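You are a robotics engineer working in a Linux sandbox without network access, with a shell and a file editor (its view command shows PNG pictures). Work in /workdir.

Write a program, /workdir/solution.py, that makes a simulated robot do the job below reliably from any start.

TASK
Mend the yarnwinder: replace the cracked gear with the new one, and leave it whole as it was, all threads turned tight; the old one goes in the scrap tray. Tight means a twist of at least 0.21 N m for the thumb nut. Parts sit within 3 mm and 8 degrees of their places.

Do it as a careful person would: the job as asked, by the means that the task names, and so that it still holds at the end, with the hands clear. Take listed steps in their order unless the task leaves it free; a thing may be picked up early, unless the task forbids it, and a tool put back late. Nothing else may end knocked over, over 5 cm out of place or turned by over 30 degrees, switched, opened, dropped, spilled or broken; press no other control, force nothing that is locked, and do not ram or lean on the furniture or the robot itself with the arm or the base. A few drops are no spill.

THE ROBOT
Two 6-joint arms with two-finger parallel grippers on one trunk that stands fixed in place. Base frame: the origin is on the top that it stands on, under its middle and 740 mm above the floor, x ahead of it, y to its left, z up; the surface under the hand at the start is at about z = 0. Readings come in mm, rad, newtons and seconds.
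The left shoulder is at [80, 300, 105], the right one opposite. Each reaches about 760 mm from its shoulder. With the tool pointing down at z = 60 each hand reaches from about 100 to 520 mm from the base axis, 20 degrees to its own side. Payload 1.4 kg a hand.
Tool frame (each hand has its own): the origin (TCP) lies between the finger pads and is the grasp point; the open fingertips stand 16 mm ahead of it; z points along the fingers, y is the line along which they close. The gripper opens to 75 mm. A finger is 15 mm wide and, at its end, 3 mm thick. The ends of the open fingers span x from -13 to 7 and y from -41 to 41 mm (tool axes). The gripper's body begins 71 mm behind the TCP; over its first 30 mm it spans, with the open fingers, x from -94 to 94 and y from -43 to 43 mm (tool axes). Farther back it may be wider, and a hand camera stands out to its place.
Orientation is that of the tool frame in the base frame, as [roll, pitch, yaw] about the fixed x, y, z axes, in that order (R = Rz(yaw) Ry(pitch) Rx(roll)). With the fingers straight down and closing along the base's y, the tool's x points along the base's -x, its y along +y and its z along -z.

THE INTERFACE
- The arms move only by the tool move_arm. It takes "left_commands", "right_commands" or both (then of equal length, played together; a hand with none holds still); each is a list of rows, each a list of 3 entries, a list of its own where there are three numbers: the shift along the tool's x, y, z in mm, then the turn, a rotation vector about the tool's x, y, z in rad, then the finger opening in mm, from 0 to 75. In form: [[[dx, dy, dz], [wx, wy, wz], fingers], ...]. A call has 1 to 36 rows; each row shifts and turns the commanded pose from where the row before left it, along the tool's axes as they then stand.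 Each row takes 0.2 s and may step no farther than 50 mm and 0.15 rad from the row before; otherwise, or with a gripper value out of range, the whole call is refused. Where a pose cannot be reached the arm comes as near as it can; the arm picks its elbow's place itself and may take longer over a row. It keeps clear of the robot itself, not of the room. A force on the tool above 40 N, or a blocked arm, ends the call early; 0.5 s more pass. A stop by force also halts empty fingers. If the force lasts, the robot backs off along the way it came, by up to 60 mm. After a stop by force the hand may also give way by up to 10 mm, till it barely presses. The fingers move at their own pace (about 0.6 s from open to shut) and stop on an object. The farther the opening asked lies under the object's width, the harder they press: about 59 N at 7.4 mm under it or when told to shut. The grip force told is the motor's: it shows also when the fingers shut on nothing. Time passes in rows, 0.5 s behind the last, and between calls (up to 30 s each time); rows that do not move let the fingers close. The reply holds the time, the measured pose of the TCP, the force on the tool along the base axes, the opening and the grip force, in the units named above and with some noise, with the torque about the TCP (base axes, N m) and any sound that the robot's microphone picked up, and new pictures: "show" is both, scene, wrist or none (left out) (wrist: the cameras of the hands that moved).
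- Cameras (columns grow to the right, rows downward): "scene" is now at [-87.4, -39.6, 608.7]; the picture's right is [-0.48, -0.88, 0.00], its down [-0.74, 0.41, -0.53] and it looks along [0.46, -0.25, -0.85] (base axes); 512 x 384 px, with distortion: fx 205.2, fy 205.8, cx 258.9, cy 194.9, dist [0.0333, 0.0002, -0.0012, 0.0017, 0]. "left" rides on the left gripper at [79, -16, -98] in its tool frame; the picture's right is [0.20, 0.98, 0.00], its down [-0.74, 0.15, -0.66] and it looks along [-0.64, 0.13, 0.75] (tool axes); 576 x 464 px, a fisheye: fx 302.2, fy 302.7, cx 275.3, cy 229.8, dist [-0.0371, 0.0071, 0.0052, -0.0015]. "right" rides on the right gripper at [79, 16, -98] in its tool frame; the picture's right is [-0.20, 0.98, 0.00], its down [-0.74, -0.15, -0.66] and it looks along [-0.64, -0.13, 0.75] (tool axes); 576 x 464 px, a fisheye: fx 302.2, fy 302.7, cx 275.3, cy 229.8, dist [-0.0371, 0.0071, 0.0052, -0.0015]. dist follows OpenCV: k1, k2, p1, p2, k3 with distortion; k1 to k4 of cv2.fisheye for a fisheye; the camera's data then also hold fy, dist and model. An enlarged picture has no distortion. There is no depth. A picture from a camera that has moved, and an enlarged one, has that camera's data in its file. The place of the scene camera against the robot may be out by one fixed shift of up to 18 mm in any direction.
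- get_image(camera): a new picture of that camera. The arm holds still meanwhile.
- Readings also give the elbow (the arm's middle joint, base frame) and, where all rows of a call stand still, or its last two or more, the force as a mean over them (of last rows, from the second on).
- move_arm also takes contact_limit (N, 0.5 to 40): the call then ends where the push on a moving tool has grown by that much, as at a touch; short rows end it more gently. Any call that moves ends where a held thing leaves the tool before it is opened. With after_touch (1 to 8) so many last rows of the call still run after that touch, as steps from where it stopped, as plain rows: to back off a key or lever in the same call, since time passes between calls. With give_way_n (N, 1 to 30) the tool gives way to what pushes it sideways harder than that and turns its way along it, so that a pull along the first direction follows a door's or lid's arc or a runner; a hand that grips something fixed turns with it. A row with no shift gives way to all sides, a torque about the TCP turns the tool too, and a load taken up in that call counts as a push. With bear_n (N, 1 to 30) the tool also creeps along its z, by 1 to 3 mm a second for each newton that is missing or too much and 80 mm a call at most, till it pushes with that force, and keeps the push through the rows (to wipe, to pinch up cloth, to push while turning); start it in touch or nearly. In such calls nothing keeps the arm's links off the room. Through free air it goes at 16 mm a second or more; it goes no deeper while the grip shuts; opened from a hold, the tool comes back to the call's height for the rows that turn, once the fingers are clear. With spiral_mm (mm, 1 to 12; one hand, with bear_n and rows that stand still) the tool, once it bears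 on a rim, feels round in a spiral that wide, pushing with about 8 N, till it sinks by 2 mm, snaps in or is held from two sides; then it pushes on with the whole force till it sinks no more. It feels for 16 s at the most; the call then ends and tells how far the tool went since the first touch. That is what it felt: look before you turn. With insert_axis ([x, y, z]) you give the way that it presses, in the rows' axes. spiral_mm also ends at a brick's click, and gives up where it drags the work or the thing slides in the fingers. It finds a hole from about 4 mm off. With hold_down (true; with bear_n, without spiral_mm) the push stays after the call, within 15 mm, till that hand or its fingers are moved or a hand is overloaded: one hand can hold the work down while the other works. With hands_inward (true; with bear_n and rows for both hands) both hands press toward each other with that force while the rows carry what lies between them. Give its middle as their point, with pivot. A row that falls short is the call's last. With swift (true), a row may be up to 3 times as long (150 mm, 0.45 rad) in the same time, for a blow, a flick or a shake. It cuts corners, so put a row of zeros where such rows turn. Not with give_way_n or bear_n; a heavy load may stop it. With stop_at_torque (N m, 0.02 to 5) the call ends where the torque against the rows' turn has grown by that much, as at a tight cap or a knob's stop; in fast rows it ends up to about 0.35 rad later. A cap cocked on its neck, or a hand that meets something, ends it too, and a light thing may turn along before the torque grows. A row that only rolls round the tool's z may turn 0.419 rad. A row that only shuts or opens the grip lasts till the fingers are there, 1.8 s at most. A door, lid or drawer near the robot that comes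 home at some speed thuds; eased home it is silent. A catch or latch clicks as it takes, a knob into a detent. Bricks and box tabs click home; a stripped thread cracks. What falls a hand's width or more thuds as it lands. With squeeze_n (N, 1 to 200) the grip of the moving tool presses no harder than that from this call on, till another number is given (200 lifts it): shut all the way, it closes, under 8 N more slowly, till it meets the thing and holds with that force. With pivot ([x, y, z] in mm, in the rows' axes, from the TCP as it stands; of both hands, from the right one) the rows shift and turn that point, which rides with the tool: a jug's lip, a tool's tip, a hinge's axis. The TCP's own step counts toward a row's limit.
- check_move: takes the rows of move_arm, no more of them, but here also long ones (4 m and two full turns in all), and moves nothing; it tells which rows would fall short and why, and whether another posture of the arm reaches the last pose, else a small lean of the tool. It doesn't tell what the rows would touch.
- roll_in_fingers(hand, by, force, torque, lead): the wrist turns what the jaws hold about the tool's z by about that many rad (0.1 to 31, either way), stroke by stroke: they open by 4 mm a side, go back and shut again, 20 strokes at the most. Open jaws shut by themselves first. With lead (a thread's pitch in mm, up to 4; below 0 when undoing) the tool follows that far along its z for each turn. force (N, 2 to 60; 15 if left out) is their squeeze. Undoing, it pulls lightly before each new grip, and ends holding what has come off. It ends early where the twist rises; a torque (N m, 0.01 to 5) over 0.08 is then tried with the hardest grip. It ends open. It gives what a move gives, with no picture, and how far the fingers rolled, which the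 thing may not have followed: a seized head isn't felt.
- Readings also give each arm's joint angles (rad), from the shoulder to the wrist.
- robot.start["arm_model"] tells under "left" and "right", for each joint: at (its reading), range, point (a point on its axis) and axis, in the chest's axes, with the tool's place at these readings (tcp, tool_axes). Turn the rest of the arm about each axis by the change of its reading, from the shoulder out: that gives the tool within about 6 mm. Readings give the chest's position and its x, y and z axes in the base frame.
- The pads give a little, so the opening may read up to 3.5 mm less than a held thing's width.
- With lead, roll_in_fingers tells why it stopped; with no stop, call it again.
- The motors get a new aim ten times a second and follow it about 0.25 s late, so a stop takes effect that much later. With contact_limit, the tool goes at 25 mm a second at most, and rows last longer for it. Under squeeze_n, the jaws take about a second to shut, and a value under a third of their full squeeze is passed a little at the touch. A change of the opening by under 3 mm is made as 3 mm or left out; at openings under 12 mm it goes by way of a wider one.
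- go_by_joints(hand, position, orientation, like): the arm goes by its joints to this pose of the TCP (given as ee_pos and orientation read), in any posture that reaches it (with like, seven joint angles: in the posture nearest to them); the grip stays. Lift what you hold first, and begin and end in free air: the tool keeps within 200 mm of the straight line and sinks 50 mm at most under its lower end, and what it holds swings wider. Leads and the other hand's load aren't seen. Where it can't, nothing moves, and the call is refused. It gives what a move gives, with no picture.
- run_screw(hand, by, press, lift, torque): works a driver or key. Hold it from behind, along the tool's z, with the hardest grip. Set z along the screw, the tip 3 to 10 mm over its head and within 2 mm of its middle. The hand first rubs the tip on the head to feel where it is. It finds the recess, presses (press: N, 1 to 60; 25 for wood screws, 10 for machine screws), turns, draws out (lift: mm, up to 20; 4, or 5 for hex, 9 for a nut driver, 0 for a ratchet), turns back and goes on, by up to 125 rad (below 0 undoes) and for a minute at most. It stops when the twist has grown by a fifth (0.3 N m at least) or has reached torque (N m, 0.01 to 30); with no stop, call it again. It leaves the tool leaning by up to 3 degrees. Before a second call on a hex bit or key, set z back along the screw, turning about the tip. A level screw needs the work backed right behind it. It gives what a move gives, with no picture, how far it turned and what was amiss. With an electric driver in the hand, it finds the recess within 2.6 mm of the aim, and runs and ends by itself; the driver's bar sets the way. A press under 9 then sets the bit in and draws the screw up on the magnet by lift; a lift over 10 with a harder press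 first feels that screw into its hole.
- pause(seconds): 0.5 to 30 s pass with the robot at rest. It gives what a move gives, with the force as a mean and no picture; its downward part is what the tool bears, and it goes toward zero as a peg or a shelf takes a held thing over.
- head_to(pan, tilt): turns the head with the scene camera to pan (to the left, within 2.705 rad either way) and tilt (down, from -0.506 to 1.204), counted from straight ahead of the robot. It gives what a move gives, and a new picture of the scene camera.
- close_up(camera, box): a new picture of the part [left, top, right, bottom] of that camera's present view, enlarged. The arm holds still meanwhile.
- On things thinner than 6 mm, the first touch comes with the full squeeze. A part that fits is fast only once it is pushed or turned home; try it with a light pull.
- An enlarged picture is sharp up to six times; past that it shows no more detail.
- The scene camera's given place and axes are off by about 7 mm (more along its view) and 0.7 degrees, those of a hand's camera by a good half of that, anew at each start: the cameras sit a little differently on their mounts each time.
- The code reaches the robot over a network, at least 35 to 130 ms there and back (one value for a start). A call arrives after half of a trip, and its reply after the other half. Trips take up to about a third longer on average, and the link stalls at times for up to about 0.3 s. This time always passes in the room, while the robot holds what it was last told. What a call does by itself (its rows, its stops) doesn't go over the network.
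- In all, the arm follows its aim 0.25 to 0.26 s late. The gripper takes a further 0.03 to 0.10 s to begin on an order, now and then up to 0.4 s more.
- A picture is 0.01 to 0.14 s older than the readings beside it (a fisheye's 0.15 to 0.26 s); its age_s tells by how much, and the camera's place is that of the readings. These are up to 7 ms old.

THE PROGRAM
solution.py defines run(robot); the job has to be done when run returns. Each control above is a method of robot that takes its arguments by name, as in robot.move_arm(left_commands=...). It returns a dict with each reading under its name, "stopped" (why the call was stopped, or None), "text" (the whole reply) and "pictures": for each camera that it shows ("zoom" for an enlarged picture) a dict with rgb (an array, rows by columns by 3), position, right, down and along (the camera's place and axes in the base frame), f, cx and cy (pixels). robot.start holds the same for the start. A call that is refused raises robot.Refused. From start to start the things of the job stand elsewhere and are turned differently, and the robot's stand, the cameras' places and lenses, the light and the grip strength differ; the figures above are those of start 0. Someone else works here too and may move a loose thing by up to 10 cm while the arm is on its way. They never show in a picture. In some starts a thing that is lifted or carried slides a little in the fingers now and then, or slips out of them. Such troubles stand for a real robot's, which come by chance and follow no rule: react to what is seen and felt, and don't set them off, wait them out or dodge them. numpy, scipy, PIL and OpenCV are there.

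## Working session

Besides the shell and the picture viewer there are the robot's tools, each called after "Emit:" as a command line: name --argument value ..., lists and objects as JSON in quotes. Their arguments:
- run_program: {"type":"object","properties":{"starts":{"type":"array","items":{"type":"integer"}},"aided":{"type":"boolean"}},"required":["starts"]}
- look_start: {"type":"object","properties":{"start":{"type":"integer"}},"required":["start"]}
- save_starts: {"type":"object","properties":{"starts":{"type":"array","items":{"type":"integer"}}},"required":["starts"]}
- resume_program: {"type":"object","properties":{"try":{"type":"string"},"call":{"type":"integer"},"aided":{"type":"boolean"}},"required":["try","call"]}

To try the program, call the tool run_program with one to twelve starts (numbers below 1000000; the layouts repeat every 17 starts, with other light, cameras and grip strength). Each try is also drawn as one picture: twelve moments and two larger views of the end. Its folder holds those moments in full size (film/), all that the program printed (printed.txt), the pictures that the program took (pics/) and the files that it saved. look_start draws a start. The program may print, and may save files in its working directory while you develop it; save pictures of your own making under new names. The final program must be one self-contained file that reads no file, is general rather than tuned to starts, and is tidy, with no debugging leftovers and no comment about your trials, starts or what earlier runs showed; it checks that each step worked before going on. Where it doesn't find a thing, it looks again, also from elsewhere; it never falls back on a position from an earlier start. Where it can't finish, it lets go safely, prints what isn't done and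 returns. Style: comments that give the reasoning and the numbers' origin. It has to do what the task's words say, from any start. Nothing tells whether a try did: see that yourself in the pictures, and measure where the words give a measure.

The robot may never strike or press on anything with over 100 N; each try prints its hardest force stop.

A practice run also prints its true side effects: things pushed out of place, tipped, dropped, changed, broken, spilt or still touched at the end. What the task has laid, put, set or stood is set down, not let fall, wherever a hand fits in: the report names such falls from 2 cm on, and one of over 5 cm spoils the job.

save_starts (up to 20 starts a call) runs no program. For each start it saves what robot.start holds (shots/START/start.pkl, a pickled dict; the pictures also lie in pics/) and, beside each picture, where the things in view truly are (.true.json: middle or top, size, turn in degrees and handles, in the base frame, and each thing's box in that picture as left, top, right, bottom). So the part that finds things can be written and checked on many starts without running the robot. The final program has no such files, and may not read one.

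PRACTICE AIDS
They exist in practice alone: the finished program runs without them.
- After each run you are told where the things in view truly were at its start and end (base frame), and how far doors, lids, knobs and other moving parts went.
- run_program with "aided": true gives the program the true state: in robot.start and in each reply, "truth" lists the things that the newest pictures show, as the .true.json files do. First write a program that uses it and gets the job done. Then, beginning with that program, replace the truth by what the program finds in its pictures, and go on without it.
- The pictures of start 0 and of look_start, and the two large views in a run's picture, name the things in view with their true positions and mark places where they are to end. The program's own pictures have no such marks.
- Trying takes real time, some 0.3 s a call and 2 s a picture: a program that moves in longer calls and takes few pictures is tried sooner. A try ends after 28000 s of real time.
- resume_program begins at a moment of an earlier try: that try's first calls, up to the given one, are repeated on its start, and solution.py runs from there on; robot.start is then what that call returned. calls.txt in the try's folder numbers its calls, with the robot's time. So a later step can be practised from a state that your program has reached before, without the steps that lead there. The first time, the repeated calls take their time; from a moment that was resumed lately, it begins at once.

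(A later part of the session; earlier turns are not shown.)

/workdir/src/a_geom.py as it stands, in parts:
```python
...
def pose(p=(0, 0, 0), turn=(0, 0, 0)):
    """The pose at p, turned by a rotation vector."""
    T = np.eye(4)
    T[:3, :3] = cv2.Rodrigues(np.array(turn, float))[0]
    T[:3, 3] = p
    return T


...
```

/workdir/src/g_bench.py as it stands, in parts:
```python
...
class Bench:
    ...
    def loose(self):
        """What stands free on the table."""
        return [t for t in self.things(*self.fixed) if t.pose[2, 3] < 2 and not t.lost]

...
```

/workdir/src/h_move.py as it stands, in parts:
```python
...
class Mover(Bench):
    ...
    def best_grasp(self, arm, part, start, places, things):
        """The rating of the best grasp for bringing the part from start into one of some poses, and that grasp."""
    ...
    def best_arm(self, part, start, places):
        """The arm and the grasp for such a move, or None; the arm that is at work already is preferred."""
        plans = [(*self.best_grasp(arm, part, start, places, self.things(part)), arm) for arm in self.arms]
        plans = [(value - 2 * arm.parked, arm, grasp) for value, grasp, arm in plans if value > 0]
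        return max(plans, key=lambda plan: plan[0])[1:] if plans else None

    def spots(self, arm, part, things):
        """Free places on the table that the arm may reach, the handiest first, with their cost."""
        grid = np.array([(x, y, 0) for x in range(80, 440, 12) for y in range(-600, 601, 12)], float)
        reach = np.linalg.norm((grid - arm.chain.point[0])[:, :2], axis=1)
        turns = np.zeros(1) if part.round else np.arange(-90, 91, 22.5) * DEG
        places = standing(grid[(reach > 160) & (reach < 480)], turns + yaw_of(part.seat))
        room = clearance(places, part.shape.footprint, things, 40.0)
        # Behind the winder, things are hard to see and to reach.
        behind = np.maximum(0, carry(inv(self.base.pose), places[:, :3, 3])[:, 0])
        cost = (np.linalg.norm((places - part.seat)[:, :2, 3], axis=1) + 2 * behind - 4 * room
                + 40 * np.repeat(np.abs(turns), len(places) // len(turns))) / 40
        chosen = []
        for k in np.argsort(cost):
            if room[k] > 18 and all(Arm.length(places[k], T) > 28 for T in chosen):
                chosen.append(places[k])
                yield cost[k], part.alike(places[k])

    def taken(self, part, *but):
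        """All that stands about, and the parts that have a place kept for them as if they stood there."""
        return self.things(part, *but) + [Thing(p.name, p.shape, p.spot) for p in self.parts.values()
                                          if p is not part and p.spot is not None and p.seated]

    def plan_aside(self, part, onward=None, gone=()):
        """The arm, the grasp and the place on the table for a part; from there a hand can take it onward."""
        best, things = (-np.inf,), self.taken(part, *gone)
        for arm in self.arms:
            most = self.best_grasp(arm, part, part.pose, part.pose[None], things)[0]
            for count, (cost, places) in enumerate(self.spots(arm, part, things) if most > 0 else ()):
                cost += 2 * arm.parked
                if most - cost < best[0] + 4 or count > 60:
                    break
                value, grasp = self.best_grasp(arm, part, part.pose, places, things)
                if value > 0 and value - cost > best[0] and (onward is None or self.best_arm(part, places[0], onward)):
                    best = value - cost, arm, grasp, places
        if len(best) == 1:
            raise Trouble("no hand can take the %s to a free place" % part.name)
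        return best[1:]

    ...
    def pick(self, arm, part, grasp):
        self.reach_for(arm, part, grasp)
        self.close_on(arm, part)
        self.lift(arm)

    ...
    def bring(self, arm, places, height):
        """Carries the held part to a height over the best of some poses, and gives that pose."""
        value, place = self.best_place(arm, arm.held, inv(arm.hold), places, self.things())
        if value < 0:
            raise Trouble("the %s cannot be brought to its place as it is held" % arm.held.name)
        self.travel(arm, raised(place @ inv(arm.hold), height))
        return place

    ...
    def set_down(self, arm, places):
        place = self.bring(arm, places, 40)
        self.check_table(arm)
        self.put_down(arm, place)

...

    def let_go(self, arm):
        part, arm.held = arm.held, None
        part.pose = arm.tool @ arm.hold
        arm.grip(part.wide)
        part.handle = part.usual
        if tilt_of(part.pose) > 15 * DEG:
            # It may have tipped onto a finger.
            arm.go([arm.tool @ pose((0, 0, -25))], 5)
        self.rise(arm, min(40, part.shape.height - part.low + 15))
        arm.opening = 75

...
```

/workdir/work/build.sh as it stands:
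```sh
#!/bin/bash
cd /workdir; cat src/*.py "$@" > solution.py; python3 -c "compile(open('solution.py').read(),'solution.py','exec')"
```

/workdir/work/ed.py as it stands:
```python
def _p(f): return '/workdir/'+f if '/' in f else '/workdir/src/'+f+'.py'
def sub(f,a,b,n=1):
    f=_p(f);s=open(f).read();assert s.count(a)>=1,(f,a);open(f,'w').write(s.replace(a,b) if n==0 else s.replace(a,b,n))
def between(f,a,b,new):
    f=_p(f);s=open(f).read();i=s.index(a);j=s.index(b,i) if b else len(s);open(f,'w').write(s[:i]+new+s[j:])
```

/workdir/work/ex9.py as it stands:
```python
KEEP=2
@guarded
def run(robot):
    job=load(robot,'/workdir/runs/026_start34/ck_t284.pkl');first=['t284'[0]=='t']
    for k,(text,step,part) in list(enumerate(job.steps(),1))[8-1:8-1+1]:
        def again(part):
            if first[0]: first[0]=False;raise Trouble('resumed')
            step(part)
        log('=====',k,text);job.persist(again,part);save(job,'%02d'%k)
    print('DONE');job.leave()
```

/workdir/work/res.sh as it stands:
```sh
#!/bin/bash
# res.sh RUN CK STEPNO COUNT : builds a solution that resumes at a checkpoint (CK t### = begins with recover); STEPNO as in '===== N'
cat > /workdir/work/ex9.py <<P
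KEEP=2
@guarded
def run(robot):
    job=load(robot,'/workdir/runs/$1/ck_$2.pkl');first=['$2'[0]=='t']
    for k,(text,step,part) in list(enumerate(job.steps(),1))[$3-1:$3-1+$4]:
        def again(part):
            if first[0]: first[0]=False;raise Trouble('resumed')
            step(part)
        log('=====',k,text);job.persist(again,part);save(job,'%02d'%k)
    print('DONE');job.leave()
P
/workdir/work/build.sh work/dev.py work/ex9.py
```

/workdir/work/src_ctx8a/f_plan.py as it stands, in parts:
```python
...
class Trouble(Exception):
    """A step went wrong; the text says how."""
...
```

```bash
cd /workdir; cat src/f_find.py src/f_plan.py src/d_parts.py
```

```text
# ---------------------------------------------------------------- finding things whose place is not known

# The part of the table that the arms can work on.
TABLE = np.array([(x, y, 0) for x in range(-30, 700, 7) for y in range(-700, 701, 7)], float)
# The leaflet's print in squares of 15 mm: "#" is inked, "." is bare.
PRINT = [
    ".############ ..............",
    ".              .............",
    ". ..... .... # ....## ....# ",
    "..# ........................",
    ".#####   .#......#.. ####...",
    ".. ########  .. ## . #####. ",
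    "..... . #####..############ ",
    ". ....  .. ##  . # ##     # ",
    ". .... #.... # ....## ....# ",
    ". ##.... .................. ",
    ". #### .###  ... #.....  ...",
    ".##### .#####..###... ## ...",
    "... ## ... ## .#####  #### .",
    "  .... ......    ######     ",
    "......#..## .#..............",
    "....#....##### ...#########.",
    ". ### ..########..#########.",
    ". ####.... ##### .#########.",
    "... ## ..... ###..         .",
    "............................",]


def standing(points, yaws=(0.0,)):
    """Upright poses at all these points, in all these directions."""
    poses = np.repeat([upright(yaw=yaw) for yaw in yaws], len(points), 0)
    poses[:, :3, 3] = np.tile(points, (len(yaws), 1))
    return poses


def thinned(points, spacing):
    return points[((points - TABLE[0]) % spacing == 0).all(1)]


def peaks(poses, score, count, apart=25.0):
    """The best few poses that are not all alike."""
    chosen = []
    for k in np.argsort(-score)[:400]:
        if len(chosen) < count and all(Arm.length(poses[k], poses[j]) > apart for j in chosen):
            chosen.append(k)
    return chosen


def from_above(group, x, y):
    """The topmost points of a group of (shape, pose) over these places, and their materials."""
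    rays = unit(np.c_[x.ravel(), y.ravel(), np.full(x.size, -1e5)])
    depth, material, _ = cast([(shape, raised(T, -1e5)) for shape, T in group], rays)
    return np.c_[x.ravel(), y.ravel(), np.maximum(0, 1e5 + rays[:, 2] * depth)], material


def lowered(poses, points, group):
    """Lowers poses till one of the points that go with them meets the table or a group of (shape, pose)."""
    P = points @ poses[:, :3, :3].transpose(0, 2, 1) + poses[:, None, :3, 3]
    low, high = P.min((0, 1))[:2], P.max((0, 1))[:2]
    x, y = np.mgrid[low[0]:high[0] + 4:4, low[1]:high[1] + 4:4]
    ground = from_above(group, x, y)[0][:, 2].reshape(x.shape)
    i, j = np.moveaxis(((P[..., :2] - low) / 4).round().astype(int), -1, 0)
    poses[:, 2, 3] += (ground[i, j] - P[..., 2]).max(1)
    return poses


def top_view(group):
    """Points on a group of (shape, pose) as seen from above, their materials, and a ring round it on the table."""
    corners = np.vstack([carry(T, shape.corners) for shape, T in group])
    low, high = corners.min(0), corners.max(0)
    step = np.sqrt(np.prod((high - low)[:2] + 24) / 220)
    x, y = np.meshgrid(*(np.arange(a - 12, b + 12 + step, step) for a, b in zip(low[:2], high[:2])))
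    points, material = from_above(group, x, y)
    hit = material > 0
    beside = np.linalg.norm(points[:, None, :2] - points[hit, :2], axis=2).min(1)
    return points[hit], material[hit], points[(beside > 6) & (beside < 8 + 1.5 * step)]


class Eye:
    """What a camera shows now. camera is its true pose; known lists (shape, pose) of what may hide things."""

    def __init__(self, robot, name, picture, camera, known):
        self.robot, self.name, self.picture, self.camera = robot, name, picture, camera
        self.known, self.maps = self.in_view(known), {}
        self.glimpse = None  # where a thing seemed to be, though too little of it showed
        pixels = np.moveaxis(np.mgrid[2:picture.size[0]:4, 2:picture.size[1]:4], 0, -1)
        rays = picture.rays(pixels.reshape(-1, 2))
        self.depth = cast(self.known, rays)[0].reshape(pixels.shape[:2])
        # Colours are taken against the bare table's.
        down = rays @ camera[:3, :3].T
        ground = camera[:3, 3] - down * camera[2, 3] / np.minimum(down[:, 2:], -1e-3)
        bare = ((ground > TABLE.min(0) - UP) & (ground < TABLE.max(0) + UP)).all(1) & np.isinf(self.depth).ravel()
        self.tone = np.log(picture.rgb + DARK) @ HUE_AXES.T
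        tones = self.tone[pixels[..., 1], pixels[..., 0]].reshape(-1, 3)[bare & picture.shows(rays) | ~bare.any()]
        self.tone -= np.median(tones[tones[:, 2] >= np.percentile(tones[:, 2], 30)], axis=0)

    def in_view(self, group):
        return [(shape, inv(self.camera) @ T) for shape, T in group]

    def likeness(self, material):
        """For each pixel, from 0 to 1. The cameras show colours 0.65 to 1.15 times as deep as COLOURS."""
        if material not in self.maps:
            *hue, brightness = TONES[material] - TONES[0]
            depth = np.clip(self.tone[..., :2] @ hue / max(np.dot(hue, hue), 1e-6), 0.65, 1.15)
            off = np.linalg.norm(self.tone[..., :2] - depth[..., None] * hue, axis=2)
            # Grain blurs the hue of dark things, and shading that of deep colours.
            off /= 0.022 * np.exp(-brightness / 0.6) + 0.09 * np.hypot(*hue)
            self.maps[material] = np.exp(-0.5 * off ** 2 - 0.5 * ((self.tone[..., 2] - brightness) / 0.16) ** 2)
        return self.maps[material]

    def sample(self, image, poses, points):
        """For each pose: an image's values at points that go with the pose; hidden ones count nothing."""
        values = []
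        for T in np.array_split(inv(self.camera) @ poses, 1 + len(poses) // 4000):
            P = points @ T[:, :3, :3].transpose(0, 2, 1) + T[:, None, :3, 3]
            px = np.clip(self.picture.project(P), -1, 1e4).round().astype(int)
            u, v = np.moveaxis(np.clip(px, 0, self.picture.size - 1), -1, 0)
            seen = (px[..., 0] == u) & (px[..., 1] == v) & (P[..., 2] > 0)
            values.append(image[v, u] * (seen & (self.depth[u // 4, v // 4] > np.linalg.norm(P, axis=2) - 15)))
        return np.concatenate(values)

    def colour_match(self, group, poses):
        """For each pose of the group: how far its colours show there, and not round it."""
        points, material, ring = top_view(group)
        kinds, counts = np.unique(material, return_counts=True)
        maps = [self.likeness(kind) for kind in kinds]
        inside = [self.sample(image, poses, points[material == kind]).mean(1) for kind, image in zip(kinds, maps)]
        # The thing hides its ring at table height on the far side, and at its own height on the near side.
        outside = np.minimum(*(self.sample(maps[counts.argmax()], poses, ring + z * UP) for z in (0, np.median(points[:, 2]))))
        return np.sqrt(counts) @ inside / np.sqrt(counts).sum() - 0.6 * outside.mean(1)

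    def tinged(self, shape, points):
        """The 250 places on the table over which most of the shape's main colour shows."""
        cloud = np.array(list(np.ndindex(3, 3, 3))) * 10 + (-10, -10, 5)
        return points[np.argsort(-self.sample(self.likeness(shape.material[0]), standing(points), cloud).sum(1))[:250]]

    def shows_in_place(self, thing):
        """Whether some of the thing's place is in view, and shows its colours."""
        group, poses = [(thing.shape, np.eye(4))], thing.pose[None]
        share = self.sample(np.ones(self.tone.shape[:2]), poses, top_view(group)[0]).mean()
        return share > 0.15 and self.colour_match(group, poses)[0] > 0.3 * share

    def fit(self, group, T, doubt, hiding=()):
        """Fits the group near pose T. Gives the share of its outline that was found, and its pose."""
        group, hiding = ([(shape, T @ U) for shape, U in things] for things in (group, hiding))
        corners = np.vstack([carry(U, shape.corners) for shape, U in self.in_view(group)])
        pictures = [self.picture, snap(self.robot, self.name, self.picture.box_round(corners, 15, 45, 180))]
        fit = Fit(pictures, self.in_view(group), self.known + self.in_view(hiding), inv(self.camera) @ T, doubt)
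        fit.search().refine()
        # The thing has to lie in the picture, with more than half of its outline in plain view.
        bare = Fit(pictures[:1], fit.group, [], fit.about, doubt)
        shown, whole = (sum(line.weight.sum() for line, _ in f.outlines(self.picture, 200)) for f in (fit, bare))
        plain = fit.length > 15 and shown > 0.55 * whole and self.picture.shows(corners).mean() > 0.85
        T = T @ pose(fit.step[:3], fit.step[3:])
        if self.glimpse is None and fit.quality > 0.6 and fit.length > 15 and not plain:
            self.glimpse = T[:3, 3]
        return fit.quality * plain, T

    def find_winder(self, group, hiding):
        """The green cone tells where it stands; the plate and the crank tell which way."""
        cone = next(T for shape, T in group if shape is CONE)
        poses = standing(TABLE + cone[2, 3] * UP)
        places = poses[peaks(poses, self.colour_match([(CONE, np.eye(4))], poses), 3, 60)]
        poses = standing(places[:, :3, 3], np.arange(0, 360, 4) * DEG) @ inv(cone)
        for T in poses[peaks(poses, self.colour_match(group, poses), 3, 60)]:
            quality, T = self.fit(group, T, spread(14, (1, 1, 4)), hiding)
            if quality > 0.65:
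                return T

    def find_leaflet(self):
        """The sheet is as pale as the table, so it is told by its print, which is darkest in blue light."""
        blue = cv2.GaussianBlur(np.log(self.picture.rgb[..., 2] + DARK), (0, 0), 0.7)
        ink = cv2.GaussianBlur(np.minimum(1, 2 * cv2.morphologyEx(blue, cv2.MORPH_BLACKHAT, np.ones((15, 15)))), (0, 0), 1.2)
        marks = np.array([list(row) for row in PRINT])
        dark, bare = (carry(LEAN, [(0, 202.5 - 15 * j, 292.5 - 15 * i) for i, j in np.argwhere(marks == m)]) for m in "#.")

        def best(poses, thinning, count):
            score = self.sample(ink, poses, dark[::thinning]).mean(1) - self.sample(ink, poses, bare[::2 * thinning - 1]).mean(1)
            return [(score[k], poses[k]) for k in peaks(poses, score, count)]

        coarse = standing(thinned(TABLE[TABLE[:, 0] > 150], 14), np.arange(-60, 61, 6) * DEG)
        fine = standing([(x, y, 0) for x in range(-18, 19, 3) for y in range(-18, 19, 3)], np.arange(-8, 9) * DEG)
        score, T = max((best(T @ fine, 1, 1)[0] for _, T in best(coarse, 3, 4)), key=lambda pair: pair[0])
        return T @ LEAN if score > 0.33 else None

    def find(self, shape, guesses, hiding, flat):
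        """The pose of a thing, or None. Each guess gives ways to lie that look alike, and upright poses to try them in.
        What is not known to lie flat on the table may be some 8 degrees from the nearest guess."""
        # A hand's camera is less sure of where the table lies than the head's.
        doubt = spread((8, 8, 1), (0.7, 0.7, 6)) if self.name == "scene" else spread((8, 8, 4), (1.5, 1.5, 6))
        found = []
        for rests, poses in guesses:
            score = self.colour_match([(shape, rests[0])], poses)
            found += [(score[k], poses[k], rest) for k in peaks(poses, score, 3 if flat else 1, 40) if score[k] > 0.25
                      for rest in rests]
        least, best = shape.plain + 0.05, None
        for score, T, rest in sorted(found, key=lambda f: -f[0])[:6 if flat else 9]:
            if least < (0.88 if flat else 0.97):
                quality, T = self.fit([(shape, rest)], T, doubt if flat else spread((6, 6, 3), 6),
                                      [(other, inv(T) @ U) for other, U in hiding])
                # Most things land on their foot, so any other way to lie has to fit better.
                quality -= 0.04 * (tilt_of(T @ rest) > 8 * DEG)
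                # A short cylinder has much the same outline at many tilts, but comes to rest on an end or its side.
                quality -= 0.15 * (shape in BORED and abs(wrap(tilt_of(T @ rest), 90 * DEG)) > 12 * DEG)
                if quality > least and (tilt_of(T) < 6 * DEG and abs(T[2, 3]) < 12 if flat else tilt_of(T) < 20 * DEG):
                    least, best = quality, (level(T) if flat else T) @ rest
        return best


# ---------------------------------------------------------------- keeping clear

AMPLE = 30.0  # more room than this makes no difference
YAWS = np.arange(-180, 180, 10) * DEG


class Trouble(Exception):
    """A step went wrong; the text says how."""


class Blocked(Trouble):
    """No way was found, and nothing has moved."""


class Thing:
    def __init__(self, name, shape, T):
        self.name, self.shape, self.pose = name, shape, T
        self.lost, self.doubt = False, None  # doubt: the covariance that the last look left


def clearance(poses, points, things, ample=AMPLE):
    """For each tool pose: the least distance from points that ride with the tool to the things."""
    P = points @ poses[:, :3, :3].transpose(0, 2, 1) + poses[:, None, :3, 3]
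    room = np.full(len(poses), ample)
    x, y, z = np.moveaxis(P, -1, 0)
    for thing in things:
        corners = carry(thing.pose, thing.shape.corners)
        low, high = corners.min(0) - ample, corners.max(0) + ample
        near = np.nonzero((z < high[2]) & (x > low[0]) & (x < high[0]) & (y > low[1]) & (y < high[1]))
        np.minimum.at(room, near[0], thing.shape.distance(carry(inv(thing.pose), P[near])))
    return room


def lowest(poses, points):
    return (poses[:, 2, :3] @ points.T).min(1) + poses[:, 2, 3]


def route(arm, goal, things, points, count):
    """Corner poses of a clear way to the goal: the shortest of a lazily checked road map, with a fine for
    tight places. A held part only turns about the vertical on the way. None if `count` poses give no way."""
    start, steady, rng = arm.tool, bool(arm.held), np.random.default_rng(count)
    ends = np.array([start, goal])
    errors = [gap(start, arm.read), gap(goal, arm.reading_for(goal))]

    def judge(poses):
        """Room to the things and the table, and the joints' room (rad)."""
        apart = np.linalg.norm(poses[:, None, :3, 3] - ends[:, :3, 3], axis=2) + 1e-6
        joints = arm.chain.solve(nudged_all(poses, -(apart[:, ::-1] / apart.sum(1, keepdims=True)) @ errors))[1]
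        return np.minimum(clearance(poses, points, things), lowest(poses, points)), joints

    climb = goal[2, 3] - start[2, 3]
    nodes = [raised(T, max(0, up) + height) for T, up in zip(ends, (climb, -climb)) for height in (1, 10, 25, 50, 90)]
    nodes += [raised(T, 20) for T in ends] + [T @ inv(arm.hold) for T in (arm.held.trail if steady else ())]
    foot = arm.chain.point[0]
    polar = np.array([(arm.bearing(p), np.hypot(*(p - foot)[:2])) for p in ends[:, :3, 3]])
    turn = np.diff(wrap(hand_yaw(ends) - polar[:, 0]) + polar[:, 0])[0]
    for k in range(count):
        # The other poses are strewn ever wider: about the arc that the arm would swing along, and about ways
        # that do the shifts and the turn one after another.
        T, width = ends[k % 2], k / count
        if k % 4 < 2:
            bearing, reach = polar[0] + (rng.random() ** 2 * (1 - 2 * (k % 2)) % 1) * (polar[1] - polar[0])
            p = carry(upright(*foot, bearing), (reach, 0, 0)) + rng.normal(0, 15 + 90 * width, 3)
            swing = wrap(arm.bearing(p) - arm.bearing(T[:3, 3])) + rng.normal(0, 0.5 * width)
        else:
            shares = np.clip(rng.uniform(-0.7, 1.7, 4), 0, 1)
            p = start[:3, 3] + shares[:3] * (goal - start)[:3, 3] + rng.normal(0, 40 + 90 * width, 3) * (rng.random(3) < 0.5)
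            swing = (shares[3] - k % 2) * turn
        p[2] = rng.uniform(ends[:, 2, 3].max() if k % 8 > 3 else ends[:, 2, 3].min(), max(230 - 70 * steady, ends[:, 2, 3].max() + 20))
        lean = pose(turn=(0, 0 if steady else -rng.uniform(0, 30) * DEG, 0))
        nodes.append(upright(*p, swing) @ pose(-T[:3, 3]) @ T @ lean)
    room, joints = judge(np.array(nodes))
    nodes = np.concatenate([ends, np.array(nodes)[(room > 10) & (joints > 0.05)]])
    room, joints = judge(ends)
    least_room, least_joints = min(6, room.min() - 1.5), min(0.02, joints.min() - 0.01)

    flat = np.c_[nodes[:, :3, 3], 70 * nodes[:, :3, :3].reshape(-1, 9)]
    length = np.linalg.norm(flat[:, None] - flat, axis=2)
    cost, checked = 1.4 * length + 60, np.zeros(length.shape, bool)
    for left in range(count + 30, -1, -1):
        # In the last round, only ways that are known to be clear are left.
        total, before = dijkstra(np.where(checked | (left > 0), cost, np.inf), indices=1, return_predecessors=True)
        if np.isinf(total[0]):
            return None
        path = [0]
        while path[-1] != 1:
            path.append(before[path[-1]])
        fresh = [(a, b) for a, b in zip(path, path[1:]) if not checked[a, b]]
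        if not fresh:
            return list(nodes[path[1:]])
        for a, b in fresh:
            shares = np.linspace(0, 1, int(length[a, b] / 8) + 2)
            room, joints = judge(nudged_all(nodes[a], np.outer(shares, gap(nodes[b], nodes[a]))))
            fine = 12 * (np.maximum(0, 1 - room / 22) ** 2).mean()
            clear = room.min() > least_room and joints.min() > least_joints
            cost[a, b] = cost[b, a] = length[a, b] * (1 + fine) + 60 if clear else np.inf
            checked[a, b] = checked[b, a] = True


# ---------------------------------------------------------------- the winder and the hand

def finger(side):
    """One finger in the tool frame, shut; sections (z, near x, far x, inner y, near and far outer y)."""
    sections = [(15.2, 6.6, -5, 0, 2.7, 2), (-10.3, 6.3, -27.4, 0.5, 7.4, 4), (-54.4, 6.6, -48, 4, 25.5, 10)]
    a, b, c = ([(near, side * inner, z), (far, side * inner, z), (near, side * thick, z), (far, side * thin, z)]
               for z, near, far, inner, thick, thin in sections)
    return Shape([(np.array(a + b), "finger", 1), (np.array(b + c), "finger", 0.5)], spacing=1.0)


FINGERS = {1: finger(1), -1: finger(-1)}
PALM = Shape([(block(-70, 14, -45, 45, -90, -48), "finger", 0)])
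# The body as the task gives it, the slab that carries the fingers, the camera, and the wrist on its roll axis.
BODY = np.vstack([skin(block(-94, 94, -43, 43, -101, -71), 14), skin(block(-85, 10, -43, 43, -71, -55), 10),
                  skin(block(60, 105, -40, 40, -135, -90), 20), skin(turned([(45, -100), (45, -230)], -44, 0, 12), 25)])


def hand_skin(opening):
    return np.vstack([BODY] + [FINGERS[s].skin + (0, s * opening / 2, 0) for s in (1, -1)])


def wheel(material, count, root, z, phase=0.0):
    """A gear wheel of module 3, 10 mm thick from z up. Its teeth are pointed at both ends."""
    full, end = [(-0.5, 2.2), (3.4, 1.9), (6.2, 0.75)], [(-0.5, 1.2), (3.4, 0.8), (6.1, 0.15)]
    sections = [(root + r, w, z + h) for outline, heights in ((full, (1.4, 8.6)), (end, (0, 10)))
                for r, w in outline for h in heights]
    return [(piece, material, 1) for piece in [turned([(root, z), (root, z + 10)], sides=48)] + teeth(count, sections, phase)]


def shaft(material, radius, z):
    """A round hub from z up, and on it the hexagon of 16 mm that drives the crank or the cone."""
    return [(turned([(radius, z), (radius, 48.7), (radius - 1.2, 50)]), material, 1),
            (turned([(9.24, 50), (9.24, 62), (7.5, 64)], sides=6, phase=30 * DEG), material, 0.5)]


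def big_gear(material):
    return Shape(wheel(material, 24, 32.3, 0) + shaft(material, 12, 10),
                 bulk=[turned([(38.5, 0), (38.5, 10)]), turned([(12, 10), (12, 50)]), turned([(9.3, 50), (9.3, 64)])])


# Each part stands on its foot at z = 0. In the winder's frame the bar runs along y and the crank points along -x.
STUD_Y, GEAR_Y, PINION_Y = 125.0, 52.0, -45.4
PLATE = block(-52, 52, -150, 150, -0.4, 18, 1.75)
PINS = ([turned([(9, 18), (9, 56)], 0, y) for y in (STUD_Y, -STUD_Y)]
        + [turned([(3.9, foot), (3.9, top - 1.6), (2.9, top)], 0, y, 16)
           for y, foot, top in ((STUD_Y, 56, 86), (-STUD_Y, 56, 86), (GEAR_Y, 18, 94), (0, 18, 67.3))])
YARN_GUIDE = [turned([(1.5, 18), (1.5, 105)], 45, -86.7, 8),
              carry(pose((45, -86.7, 116), (0, 90 * DEG, 0)), turned([(11, -1.5), (11, 1.5)], sides=12))]
BASE = Shape([(PLATE, "beech", 1)]
             + [(turned([(3.8, 18), (3.8, 18.6), (2.3, 19.8)], x, y, 16), "steel", 1) for x in (38, -38) for y in (135, -135)]
             + [(turned([(9.1, 18), (9.1, 18.5)], 0, y), "brass", 0) for y in (GEAR_Y, 0)]
             + [(piece, "steel", 0.3) for piece in PINS] + [(piece, "steel", 0) for piece in YARN_GUIDE],
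             bulk=[PLATE] + PINS + YARN_GUIDE)
BAR = Shape([(block(-21, 21, -143, 143, 0, 11, 0.4), "walnut", 1)],
            [(0, y, r) for y, r in ((STUD_Y, 4.7), (GEAR_Y, 12.8), (0, 4.7), (PINION_Y, 11), (-STUD_Y, 4.7))])
FLUTE = [(r - bevel, w, z) for r, w in ((14.8, 0.4), (13.5, 2.7)) for bevel, z in ((0.6, 5), (0, 5.6), (0, 14.4), (0.6, 15))]
NUT = Shape([(piece, "brass", 1) for piece in teeth(16, FLUTE)]
            + [(turned([(13.5, 5), (13.5, 15)]), "brass", 0), (turned([(9, 0), (9, 5)]), "brass", 0.5)],
            bulk=[turned([(9, 0), (9, 5)]), turned([(14.8, 5), (14.8, 15)])], spacing=1.2)
CONE = Shape([(turned([(40, 0), (40, 3.4)], sides=48), "green", 1), (turned([(20.5, 3.4), (14.5, 82.3), (12.5, 84.3)]), "green", 1)])
CAP = Shape([(turned([(10.9, 0), (10.9, 11.8), (8.4, 14.6)]), "black", 1)], spacing=1.2)
# These two have much the same outline from either end: the height of that outline's middle, and the heights of
# the bore's mouth at the foot and at the top.
BORED = {NUT: (10, 0, 15), CAP: (7.3, 0, None)}
CRANK = Shape([(turned([(15, 0), (15, 14)]), "red", 1), (block(-47.6, 0, -7.6, 7.6, 0, 7, 0.6), "red", 1),
               (turned([(7.9, 7), (7.9, 37.5), (5, 42.4)], -40.3, 0, 24), "knob", 1)])
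OLD_GEAR, NEW_GEAR = big_gear("ochre"), big_gear("orange")
DOUBLE = Shape(wheel("blue", 20, 26.2, 12) + [(turned([(9.8, 22), (9.8, 35)]), "blue", 1), (turned([(15, 0), (15, 12)]), "blue", 0)],
               bulk=[turned([(17.4, 0), (17.4, 12)]), turned([(32.4, 12), (32.4, 22)]), turned([(9.8, 22), (9.8, 35)])])
PINION = Shape(wheel("black", 10, 11, 12, 18 * DEG) + shaft("black", 10.1, 0),
               bulk=[turned([(17.3, 12), (17.3, 22)]), turned([(10.1, 0), (10.1, 64)])])
TRAY_FLOOR = 4.0
# The tray is as grey as its own shadow, so its far edges often do not show.
POSTS = [turned([(6.5, 0), (7, 26), (5.5, 28)], x, y, 16) for x, y in ((-58, -68), (58, -68), (58, 68), (-58, 68))]
TRAY = Shape([(np.vstack([POSTS[k - 1], POSTS[k]]), "slate", 1) for k in range(4)]
             + [(block(-58, 58, -68, 68, 0, TRAY_FLOOR), "slate", 0)],
             bulk=[block(-65, 65, -75, 75, 0, TRAY_FLOOR)] + [block(x - 2, x + 2, -75, 75, 0, 28) for x in (-63, 63)]
             + [block(-65, 65, y - 2, y + 2, 0, 28) for y in (-73, 73)], plain=0.48)
LEAFLET = Shape([(block(0, 3, -210, 210, 0, 298), "table", 1)])
LEAN = pose(turn=(0, 27.5 * DEG, 0))
STAND = Shape([(turned([(55, 0), (55, 600)], 10, 0, 12), "finger", 0)]
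              + [(block(28, 100, y - 103, y + 103, 0, 8), "finger", 0) for y in (300, -300)]
              + [(turned([(55, 0), (55, 170)], 65, y, 12), "finger", 0) for y in (300, -300)])
```

```bash
cd /workdir; cat src/e_arm.py; cat work/dev.py; cat work/ex7.py
```

```text
# ---------------------------------------------------------------- one arm

class Chain:
    """An arm's kinematics from robot.start["arm_model"], for many postures at once."""

    def __init__(self, start, side):
        model = start["arm_model"][side]
        chest = pose(start["chest position"])
        chest[:3, :3] = np.array(start["chest axes"]).T
        self.real = np.flatnonzero(np.linalg.norm(model["axis"], axis=1) > 0.5)
        self.zero, self.range = np.array(model["at"])[self.real], np.array(model["range"])[self.real]
        self.point = carry(chest, np.array(model["point"])[self.real])
        self.axis = unit(np.array(model["axis"])[self.real] @ chest[:3, :3].T)
        self.tool = pose(model["tcp"])
        self.tool[:3, :3] = Rotation.from_matrix(np.array(model["tool_axes"]).T).as_matrix()
        self.tool = chest @ self.tool

    def forward(self, q):
        """Tool poses, their Jacobians, and the pose of each link relative to the start."""
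        T = np.tile(np.eye(4), (len(q), 1, 1))
        links, axes, points = [], [], []
        for i, (axis, point) in enumerate(zip(self.axis, self.point)):
            axes.append(T[:, :3, :3] @ axis)
            points.append(T[:, :3, :3] @ point + T[:, :3, 3])
            K, angle = np.cross(np.eye(3), axis), (q[:, i] - self.zero[i])[:, None, None]
            joint = np.tile(np.eye(4), (len(q), 1, 1))
            joint[:, :3, :3] += np.sin(angle) * K + (1 - np.cos(angle)) * (K @ K)
            joint[:, :3, 3] = point - joint[:, :3, :3] @ point
            T = T @ joint
            links.append(T)
        T = T @ self.tool
        axes, points = np.stack(axes, 1), np.stack(points, 1)
        J = np.concatenate([np.cross(axes, T[:, None, :3, 3] - points), axes], 2)
        return T, J.transpose(0, 2, 1), links

    def solve(self, goals):
        """Joint angles for tool poses, and how far (rad) each posture is from its nearest joint limit."""
        goals = np.asarray(goals).reshape(-1, 4, 4)
        q = np.tile(self.zero, (len(goals), 1))
        wrist = goals[:, :3] @ inv(self.tool) @ np.r_[self.point[5], 1] - self.point[0]
        swing = np.arctan2(wrist[:, 1], wrist[:, 0])
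        q[:, 0] = swing * self.axis[0, 2]
        q[:, 5] = wrap(hand_yaw(goals) - swing) * np.sign(self.axis[5, 2])
        lever = np.array([1, 1, 1, 200, 200, 200.0])
        for _ in range(14):
            T, J, links = self.forward(q)
            turn = Rotation.from_matrix(goals[:, :3, :3] @ T[:, :3, :3].transpose(0, 2, 1)).as_rotvec()
            error, J = np.c_[goals[:, :3, 3] - T[:, :3, 3], turn] * lever, J * lever[:, None]
            if np.abs(error).max() < 0.05:
                break
            Jt = J.transpose(0, 2, 1)
            step = np.linalg.solve(Jt @ J + 50 * np.eye(6), Jt @ error[..., None])[..., 0]
            q += step / np.maximum(1, np.abs(step).max(1, keepdims=True) / 0.5)
        room = np.minimum(q - self.range[:, 0], self.range[:, 1] - q)
        # The arm is stretched straight at an elbow reading of 0.25 or so, and is of no use near there.
        room[:, 2] -= 0.4
        # The robot keeps its wrist about 120 mm from the other arm's foot. Low down, it keeps its fingers 100 mm
        # from their own, and more with the hand swung round (both as check_move tells).
        wrist, foot = links[4][:, :2] @ np.r_[self.point[4], 1], self.point[0, :2]
        least = 100 + 35 * np.abs(q[:, 5]) - 0.7 * np.maximum(0, T[:, 2, 3] - 70)
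        room = np.c_[room, (np.hypot(*(wrist - foot * (1, -1)).T) - 120) / 200, (np.hypot(*(T[:, :2, 3] - foot).T) - least) / 200]
        return q, np.where(np.abs(error).max(1) < 0.5, room.min(1), -1.0)


class Drift:
    """Learns where the tool truly is, against its reading, from sightings of the winder.

    The error is a Gaussian process over the joint angles: fixed errors of the arm's foot, links and
    joint zeros, a part that bends smoothly with the posture, and play, which fades as the arm travels.
    """

    def __init__(self, chain):
        self.chain = chain
        self.seen, self.errors, self.noise, self.gram = [], [], [], np.zeros((0, 0))

    def _describe(self, q, travel):
        (T,), (J,), links = self.chain.forward(q[None])

        def rigid(link, point, shift, turn):
            R, arm = link[:3, :3], T[:3, 3] - carry(link, point)
            columns = np.block([[R, np.cross(R.T, arm).T], [np.zeros((3, 3)), R]])
            return columns * np.r_[np.ones(3) * shift, np.ones(3) * turn * DEG]

        # The foot's share includes the error of the winder's place as the scene camera gave it.
        fixed = [rigid(np.eye(4), self.chain.point[0], (14, 14, 3), (0.7, 0.7, 1.0)), J * 2 * DEG]
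        fixed += [rigid(link[0], point, 1.0, 0.3) for link, point in zip(links, self.chain.point)]
        return q, travel, np.hstack(fixed), J * DEG

    @staticmethod
    def _kernel(many, one):
        q, travel, fixed, J = (np.array(column) for column in zip(*many))
        apart = (q - one[0]) ** 2
        bend = 1.5 ** 2 * np.exp(-0.5 * apart / 1.2 ** 2) + 0.5 ** 2 * np.exp(-0.5 * apart.sum(1, keepdims=True) / 0.8 ** 2)
        fade = np.exp(-np.abs(travel - one[1]) / 80)[:, None]
        K = fixed @ one[2].T + (J * (bend + 0.08 ** 2 * fade)[:, None]) @ one[3].T
        return (K + fade[..., None] * spread(0.2, 0.05)).reshape(-1, 6)

    def add(self, q, travel, error, noise):
        one = self._describe(q, travel)
        self.seen.append(one)
        self.errors.append(error)
        column = self._kernel(self.seen, one)
        column[-6:] += noise
        self.gram = np.block([[self.gram, column[:-6]], [column.T]])
        self.factor = cho_factor(self.gram)
        self.weights = cho_solve(self.factor, np.concatenate(self.errors))

    def error(self, q, travel):
        if not self.seen:
            return np.zeros(6)
        return self._kernel(self.seen, self._describe(q, travel)).T @ self.weights

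    def doubt(self, q, travel):
        one = self._describe(q, travel)
        own = self._kernel([one], one)
        if not self.seen:
            return own
        k = self._kernel(self.seen, one)
        return own - k.T @ cho_solve(self.factor, k)


def eased(rows):
    """Shares of a way that would take so many rows at full speed, starting and ending gently."""
    count = max(1, int(np.ceil(rows)) + 2 * (rows > 0.5))
    speed = np.minimum(1, np.minimum(np.arange(count) + 0.7, count - 0.5 - np.arange(count)) / 2)
    return np.cumsum(speed) / speed.sum()


class Arm:
    """Moves one hand in true coordinates. The robot does not tell its commanded pose, so that is tracked."""

    def __init__(self, robot, side):
        self.robot, self.side = robot, side
        self.chain = Chain(robot.start, side)
        self.drift = Drift(self.chain)
        self.travel, self.read = 0.0, None
        self.take(robot.start)
        self.command, self.opening = self.read.copy(), 75.0
        self.parked = self.calibrated = False
        self.held, self.hold = None, None  # the part in the fingers, and its pose in the tool frame
        self.tried = []  # tool poses that the present step has missed or gripped in; another go is better made otherwise
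        self.mount = inv(self.read) @ Picture(robot.start["pictures"][side]).read

    def take(self, reply):
        """Keeps the readings of a reply."""
        self.reply = reply
        read = pose(reply[self.side + "_ee_pos"])
        read[:3, :3] = Rotation.from_euler("xyz", reply[self.side + "_orientation"]).as_matrix()
        if self.read is not None:
            self.travel += self.length(read, self.read)
        self.read = read
        self.q = np.array(reply[self.side + "_joint angles"])[self.chain.real]
        self.width = reply[self.side + "_width"]
        self.force = np.array(reply.get(self.side + "_mean force", reply[self.side + "_ft_force"]))
        self.moment = np.array(reply[self.side + "_moment"])

    @staticmethod
    def length(A, B):
        """A distance between poses that counts a turn at a lever of 100 mm."""
        return np.linalg.norm(gap(A, B) * [1, 1, 1, 100, 100, 100])

    def bearing(self, point):
        """The direction of a point from the arm's foot."""
        return np.arctan2(*(point - self.chain.point[0])[1::-1])

    @property
    def tool(self):
        """Where the tool truly is."""
        return nudged(self.read, self.drift.error(self.q, self.travel))

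    def reading_for(self, T):
        """What the arm would read with its tool truly at T."""
        read, travel = T, self.travel + self.length(T, self.tool)
        for _ in range(2):
            read = nudged(T, -self.drift.error(self.chain.solve(read)[0][0], travel))
        return read

    def send(self, commands, rest=2, **options):
        """Plays commanded poses (or a new opening) one a row, then still rows. False if the arm was stopped."""
        commands = list(commands) + [None] * rest
        for i in range(0, len(commands), 36):
            rows, command = [], self.command
            for T in commands[i:i + 36]:
                step = np.eye(4)
                if np.ndim(T):
                    step, command = inv(command) @ T, pose(T[:3, 3], rotvec(T))
                elif T is not None:
                    self.opening = T
                rows.append([step[:3, 3].tolist(), rotvec(step).tolist(), float(self.opening)])
            self.take(self.robot.move_arm(**{self.side + "_commands": rows}, **options))
            self.command = command
            if self.reply["stopped"] or "out of reach" in self.reply["text"]:
                self.command = self.read.copy()
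                return False
        return True

    def glide(self, commands, pace=30.0, **options):
        """Runs to each commanded pose at `pace` mm a row, easing in and out so that no corner is cut."""
        rows = []
        for start, end in zip([self.command] + commands, commands):
            step = gap(end, start)
            # A row may turn by 0.15 rad; 0.11 leaves room for the easing.
            rows += [nudged(start, step * share)
                     for share in eased(max(np.linalg.norm(step[:3]) / pace, np.linalg.norm(step[3:]) / 0.11))]
        return self.send(rows, **options)

    def go(self, poses, pace=30.0, **options):
        """Moves the tool through true poses in free air."""
        done = self.glide([self.reading_for(T) for T in poses], pace, **options)
        # What is left between command and reading is friction, which changes, and sag, which stays.
        self.command = nudged(self.command, 0.6 * gap(self.read, self.command))
        return done

    def offset(self, step):
        """The command for a true step from here; what friction or a touch holds back stays as it is."""
        goal = self.reading_for(nudged(self.tool, np.r_[step, np.zeros(6 - len(step))]))
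        return nudged(self.command, gap(goal, self.reading_for(self.tool)))

    def shift(self, step, pace=10.0, **options):
        return self.glide([self.offset(step)], pace, **options)

    def settle(self, T, within=0.6, tries=4):
        """Corrects the command until the tool lies at T; friction leaves it 1 to 2 mm off at first."""
        for _ in range(tries):
            error = gap(T, self.tool)
            there = np.linalg.norm(error * [1, 1, 0.4, 0, 0, 0]) < within and np.linalg.norm(error[3:]) < 0.8 * DEG
            # Friction alone never holds the hand 3 mm above its command: then it stands on something.
            if there or (self.read - self.command)[2, 3] > 3:
                return
            if not self.shift(error * [0.8, 0.8, 0.8, 0.5, 0.5, 0.5], rest=1):
                return

    def bear(self, force, commands=(), rest=2, **options):
        """Presses straight down with a force while the commands play."""
        self.send(commands, rest, bear_n=force, insert_axis=(-self.tool[2, :3]).tolist(), **options)
        self.command = self.read.copy()

    def grip(self, opening, **options):
        """A stop on force halts the fingers too, so they are asked again."""
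        return any(self.send([opening], rest=2, **options) for _ in range(3))

    def picture(self, box=None):
        return snap(self.robot, self.side, box)

    def limbs(self):
        """The whole arm, rather too thick, as (shape, pose): this is what it may hide from the head's camera."""
        links, tool = self.chain.forward(self.q[None])[2], self.tool
        joints = [carry(link[0], point) + (tool - self.read)[:3, 3] for link, point in zip(links, self.chain.point)]
        ends = [joints[0] * (1, 1, 0), *joints[1:5], carry(tool, (-44, 0, -90))]
        ball = turned([(30, -52), (60, 0), (30, 52)], sides=8)
        pieces = [np.vstack([a + ball, b + ball]) for a, b in zip(ends, ends[1:])]
        pieces += [carry(tool, block(-75, 15, -55, 55, -100, 18)), carry(tool, block(0, 110, -40, 40, -135, -80))]
        return Shape([(piece, "finger", 0) for piece in pieces]), np.eye(4)

    def hand_shapes(self):
        """The fingers and the palm in the hand camera's frame."""
        T = inv(self.mount)
        return [(FINGERS[s], T @ pose((0, s * self.width / 2, 0))) for s in (1, -1)] + [(PALM, T)]


def snap(robot, camera, box=None):
    if box is None:
        return Picture(robot.get_image(camera=camera)["pictures"][camera])
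    return Picture(robot.close_up(camera=camera, box=[int(v) for v in box])["pictures"]["zoom"])


def hand_yaw(T):
    return np.arctan2(-T[..., 0, 1], T[..., 1, 1])


def hand_pose(point, yaw, pitch=0.0):
    """The tool pose with the middle of the fingertips at point, leaning its fingers forward by pitch."""
    return upright(*point, yaw) @ pose(turn=(0, np.pi - pitch, 0)) @ pose((-1, 0, -15.2))

# ================= development harness
import pickle,sys,time,os,json,traceback
np.set_printoptions(precision=2,suppress=True,linewidth=200)
import builtins
_LOG=open('log.txt','w') if os.getcwd()!='/workdir' else open('/tmp/log.txt','w')
def log(*a,**k): builtins.print(*a,**k,file=_LOG,flush=True)
def print(*a): builtins.print('#%d'%ROBOT.calls,*a);log('PRINT',*a)
U6=np.array([1,1,1,57.3,57.3,57.3]);LASTTRUTH=[];ROBOT=None;JOB=None;KEEP=True
class Logged:
    def __init__(s,robot,calls=0):
        s.r=robot;s.start=robot.start;s.Refused=robot.Refused;s.calls=calls;s.t=0
    def __getattr__(s,n):
        if n.startswith('__'): raise AttributeError(n)
        def f(**k):
            global LASTTRUTH
            s.calls+=1;r=getattr(s.r,n)(**k);s.t=r.get('t',s.t)
            if r.get('truth'): LASTTRUTH=r['truth']
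            extra=[l for l in r['text'].split('\n') if l and 'changed by as much' not in l and not l.startswith(('left_','right_','chest','head','t:','left joints','right joints','truth','stops so far'))] if n not in('get_image','close_up') else []
            if extra: log('      [%d %s] %s'%(s.calls,n,' | '.join(extra)[:300]))
            return r
        return f
def report(arm,tag):
    log('   %-10s #%d t%.0f %s'%(tag,ROBOT.calls,ROBOT.t,arm.side[0]),arm.tool[:3,3].round(1),'yaw %.0f lean %.0f'%(hand_yaw(arm.tool)/DEG,np.arccos(-arm.tool[2,2])/DEG),'r-c',(gap(arm.read,arm.command)*U6).round(1),'F',arm.force.round(0),'Mz',arm.moment[2],'w',arm.width)
SHAPES={k:v for k,v in list(globals().items()) if isinstance(v,Shape)}
def sname(sh): return ([k for k,v in SHAPES.items() if v is sh] or ['finger'])[0]
class Saver(pickle.Pickler):
    def persistent_id(s,o):
        if isinstance(o,Logged): return 'ROBOT'
        if isinstance(o,Shape): return sname(o)
        if isinstance(o,type) and globals().get(o.__name__) is o and o.__module__ in('<run_path>','__main__','builtins'): return o.__name__
class Loader(pickle.Unpickler):
    def persistent_load(s,n): return globals()[n]
def save(job,name):
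    for a in job.arms: a.reply={k:v for k,v in a.reply.items() if k!='pictures'}
    Saver(open('ck_%s.pkl'%name,'wb')).dump((ROBOT.calls,job));log('== checkpoint',name,'call',ROBOT.calls,'t',ROBOT.t)
def load(robot,path):
    global ROBOT,JOB
    ROBOT=Logged(robot);ROBOT.calls,JOB=Loader(open(path,'rb')).load()
    for t in JOB.fixed+[JOB.tray]+list(JOB.parts.values()):
        for k,v in dict(unsure=False,lost=False,doubt=None,trail=[],scrapped=t.shape is OLD_GEAR and 2<t.pose[2,3]<6).items(): t.__dict__.setdefault(k,v)
    for t in JOB.parts.values():
        if 'handle' not in t.__dict__: t.handle=t.usual=(0,t.low,t.__dict__['width'])
    for a in JOB.arms: a.__dict__.setdefault('tried',[])
    JOB.__dict__.setdefault('leaflet',JOB.fixed[-1])
    return JOB
def begin(robot):
    global ROBOT,JOB
    ROBOT=Logged(robot);JOB=Mender(ROBOT);return JOB
def packed(p): return dict(rgb=cv2.imencode('.jpg',p.rgb.astype(np.uint8),[1,97,cv2.IMWRITE_JPEG_SAMPLING_FACTOR,cv2.IMWRITE_JPEG_SAMPLING_FACTOR_444])[1],f=p.f[0],fy=p.f[1],cx=p.centre[0],cy=p.centre[1],model=p.model,dist=p.dist,position=p.read[:3,3],right=p.read[:3,0],down=p.read[:3,1],along=p.read[:3,2])
_refine=Fit.refine;NFIT=[0]
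def refine(s,*a,**k):
    _refine(s,*a,**k);NFIT[0]+=1;log('      fit%d %s q%.2f len%d'%(NFIT[0],'+'.join(sname(g[0]) for g in s.group),s.quality,s.length),(s.step*U6).round(1))
    if KEEP and (s.quality<0.72 or KEEP==2): Saver(open('fit_%04d.pkl'%NFIT[0],'wb')).dump(dict(pics=[packed(p) for p in s.pictures],group=s.group if sname(s.group[0][0])!='finger' else [],others=[o for o in s.others if sname(o[0])!='finger'],fingers=[T for sh,T in s.group+s.others if sname(sh)=='finger'],about=s.about,doubt=s.doubt,step=s.step,call=ROBOT.calls))
    return s
Fit.refine=refine
def trace(cls,name,after):
    f=getattr(cls,name);static=isinstance(cls.__dict__[name],staticmethod)
    def g(*a,**k):
        r=f(*a,**k);after(r,*a,**k);return r
    setattr(cls,name,staticmethod(g) if static else g)
OFFSET=np.zeros(3)
def tru(part,T=None):
    T=part.pose if T is None else T
    if hasattr(JOB,'truthW'): T=JOB.truthW@inv(JOB.base.pose)@T
    out=[(np.linalg.norm(np.array(t['centre'])-T[:3,3]),t) for t in LASTTRUTH if t['name']==('thumb nut' if 'nut' in part.name else part.name)]
    if not out: return ()
    t=min(out,key=lambda x:x[0])[1];c=carry(T,(part.shape.corners.max(0)+part.shape.corners.min(0))/2)
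    return 'est-true',(c-t['centre']).round(1),'yaw %.1f/%.0f tilt %.1f/%d'%(yaw_of(T)/DEG,wrap((t['yaw']+90)*DEG)/DEG,tilt_of(T)/DEG,t['tilt'])
def _fw(r,s):
    t=[t for t in s.robot.start.get('truth',[]) if t['name']=='bridge bar']
    if t: s.truthW=upright(*t[0]['centre'][:2]);log('winder error',gap(s.base.pose,s.truthW)*U6)
trace(Bench,'find_winder',_fw)
trace(Bench,'locate',lambda r,s,arm,pics,part,*a,**k:log('      #%d %s %s'%(ROBOT.calls,part.name,'at' if r else 'NOT at'),part.pose[:3,3].round(1),*tru(part)))
trace(Bench,'spot_thing',lambda r,s,eye,part,*a,**k:(r or not a) and log('      #%d spot %s by %s: %s'%(ROBOT.calls,part.name,eye.name,r),part.pose[:3,3].round(1),*tru(part)))
trace(Bench,'review',lambda r,*a:r and print('moved'))
def _held(arm,tag):
    report(arm,tag)
    if arm.held: log('         above seat %.1f'%(arm.tool@arm.hold-arm.held.seat)[2,3],*tru(arm.held,arm.tool@arm.hold))
trace(Arm,'bear',lambda r,s,*a,**k:_held(s,'bear'))
trace(Arm,'shift',lambda r,s,*a,**k:_held(s,'touch') if 'contact_limit' in k else report(s,'twist') if k.get('rest')==3 else None)
for _n in ('travel','reach_for','close_on','lift'): trace(Mover,_n,lambda r,s,arm,*a,_n=_n,**k:report(arm,_n))
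for _n in ('straddle','aim','turn_home'): trace(Mender,_n,lambda r,s,arm,*a,_n=_n,**k:report(arm,_n))
trace(Mender,'plan_strokes',lambda r,*a:log('   strokes',r[0].side,round(r[1]/DEG),round(r[2]/DEG)))
trace(Mender,'stroke',lambda r,arm,*a,**k:report(arm,'stroke') if k else None)
_recover=Mender.recover
def recover(s):
    for a in s.arms:
        if not a.parked: report(a,'TROUBLE')
    for t in s.things():
        if t.lost: log('   LOST',t.name,'at',t.pose[:3,3].round())
    save(s,'t%d'%ROBOT.calls);return _recover(s)
Mender.recover=recover
trace(Mender,'find_again',lambda r,s,part:log('   FOUND',part.name,part.pose[:3,3].round(1),*tru(part)))
def guarded(f):
    def run(robot):
        try: f(robot)
        except Exception as e: log(traceback.format_exc());print('FAILED',repr(e)[:300])
    return run
def do_steps(job,first=0,last=99):
    for k,(text,step,part) in list(enumerate(job.steps()))[first:last]:
        log('=====',k,text);job.persist(step,part);save(job,'%02d'%(k+1))
_persist=Mender.persist;NSTEP=[0]
def persist(s,step,*parts):
    log('=====',NSTEP[0],step.__name__,*[p.name for p in parts]);_persist(s,step,*parts);save(s,'%02d'%NSTEP[0]);NSTEP[0]+=1
Mender.persist=persist
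_run=run
@guarded
def run(robot):
    global ROBOT,JOB
    ROBOT=Logged(robot);init=Mender.__init__
    def remember(s,r):
        global JOB
        JOB=s;init(s,r)
    Mender.__init__=remember
    _run(ROBOT);save(JOB,'end')
```

```bash
cd /workdir; cat > /tmp/e.py <<'EOF'
exec(open('/workdir/work/ed.py').read())
sub('h_move','''    def plan_aside(self, part, onward=None, gone=()):
        """The arm, the grasp and the place on the table for a part; from there a hand can take it onward."""
        best, things = (-np.inf,), self.taken(part, *gone)
        for arm in self.arms:
            most = self.best_grasp(arm, part, part.pose, part.pose[None], things)[0]
            for count, (cost, places) in enumerate(self.spots(arm, part, things) if most > 0 else ()):
''','''    def plan_aside(self, part, onward=None, gone=(), shun=()):
        """The arm, the grasp and the place on the table for a part; from there a hand can take it onward."""
        best, things = (-np.inf,), self.taken(part, *gone)
        for arm in self.arms:
            most = self.best_grasp(arm, part, part.pose, part.pose[None], things)[0]
            for count, (cost, places) in enumerate(self.spots(arm, part, things, shun) if most > 0 else ()):
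''')
sub('h_move','''    def spots(self, arm, part, things):
        """Free places on the table that the arm may reach, the handiest first, with their cost."""
        grid = np.array([(x, y, 0) for x in range(80, 440, 12) for y in range(-600, 601, 12)], float)
''','''    def spots(self, arm, part, things, shun=()):
        """Free places on the table that the arm may reach, the handiest first, with their cost. A hand's length
        is left free round the things to shun."""
        grid = np.array([(x, y, 0) for x in range(80, 440, 12) for y in range(-600, 601, 12)], float)
        for thing in shun:
            grid = grid[np.hypot(*(grid - thing.pose[:3, 3])[:, :2].T) > 160]
''')
sub('h_move','''        if value < 0:
            raise Trouble("no hand can reach the %s where it lies" % part.name)
''','''        if value < 0:
            self.make_room(part)
            raise Trouble("no hand could reach the %s where it lay" % part.name)
''')
sub('h_move','''    def let_go(self, arm):
''','''    def make_room(self, part):
        """Takes the nearest loose part that can be taken from beside this one."""
        apart = {p: np.hypot(*(p.pose - part.pose)[:2, 3]) for p in self.parts.values() if p is not part and p in self.loose()}
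        for other in sorted(apart, key=apart.get):
            if apart[other] < 140 and self.best_arm(other, other.pose, other.pose[None]):
                arm, grasp, places = self.plan_aside(other, shun=[part])
                self.pick(arm, other, grasp)
                return self.set_down(arm, places)

    def let_go(self, arm):
''')
EOF
python3 /tmp/e.py; work/res.sh 034_start65 t194 5 1; ls runs | tail -15
```

```text
031_start34
032_start34
033_start39
034_start24
034_start54
034_start55
034_start56
034_start57
034_start59
034_start60
034_start61
034_start62
034_start63
034_start64
034_start65
```

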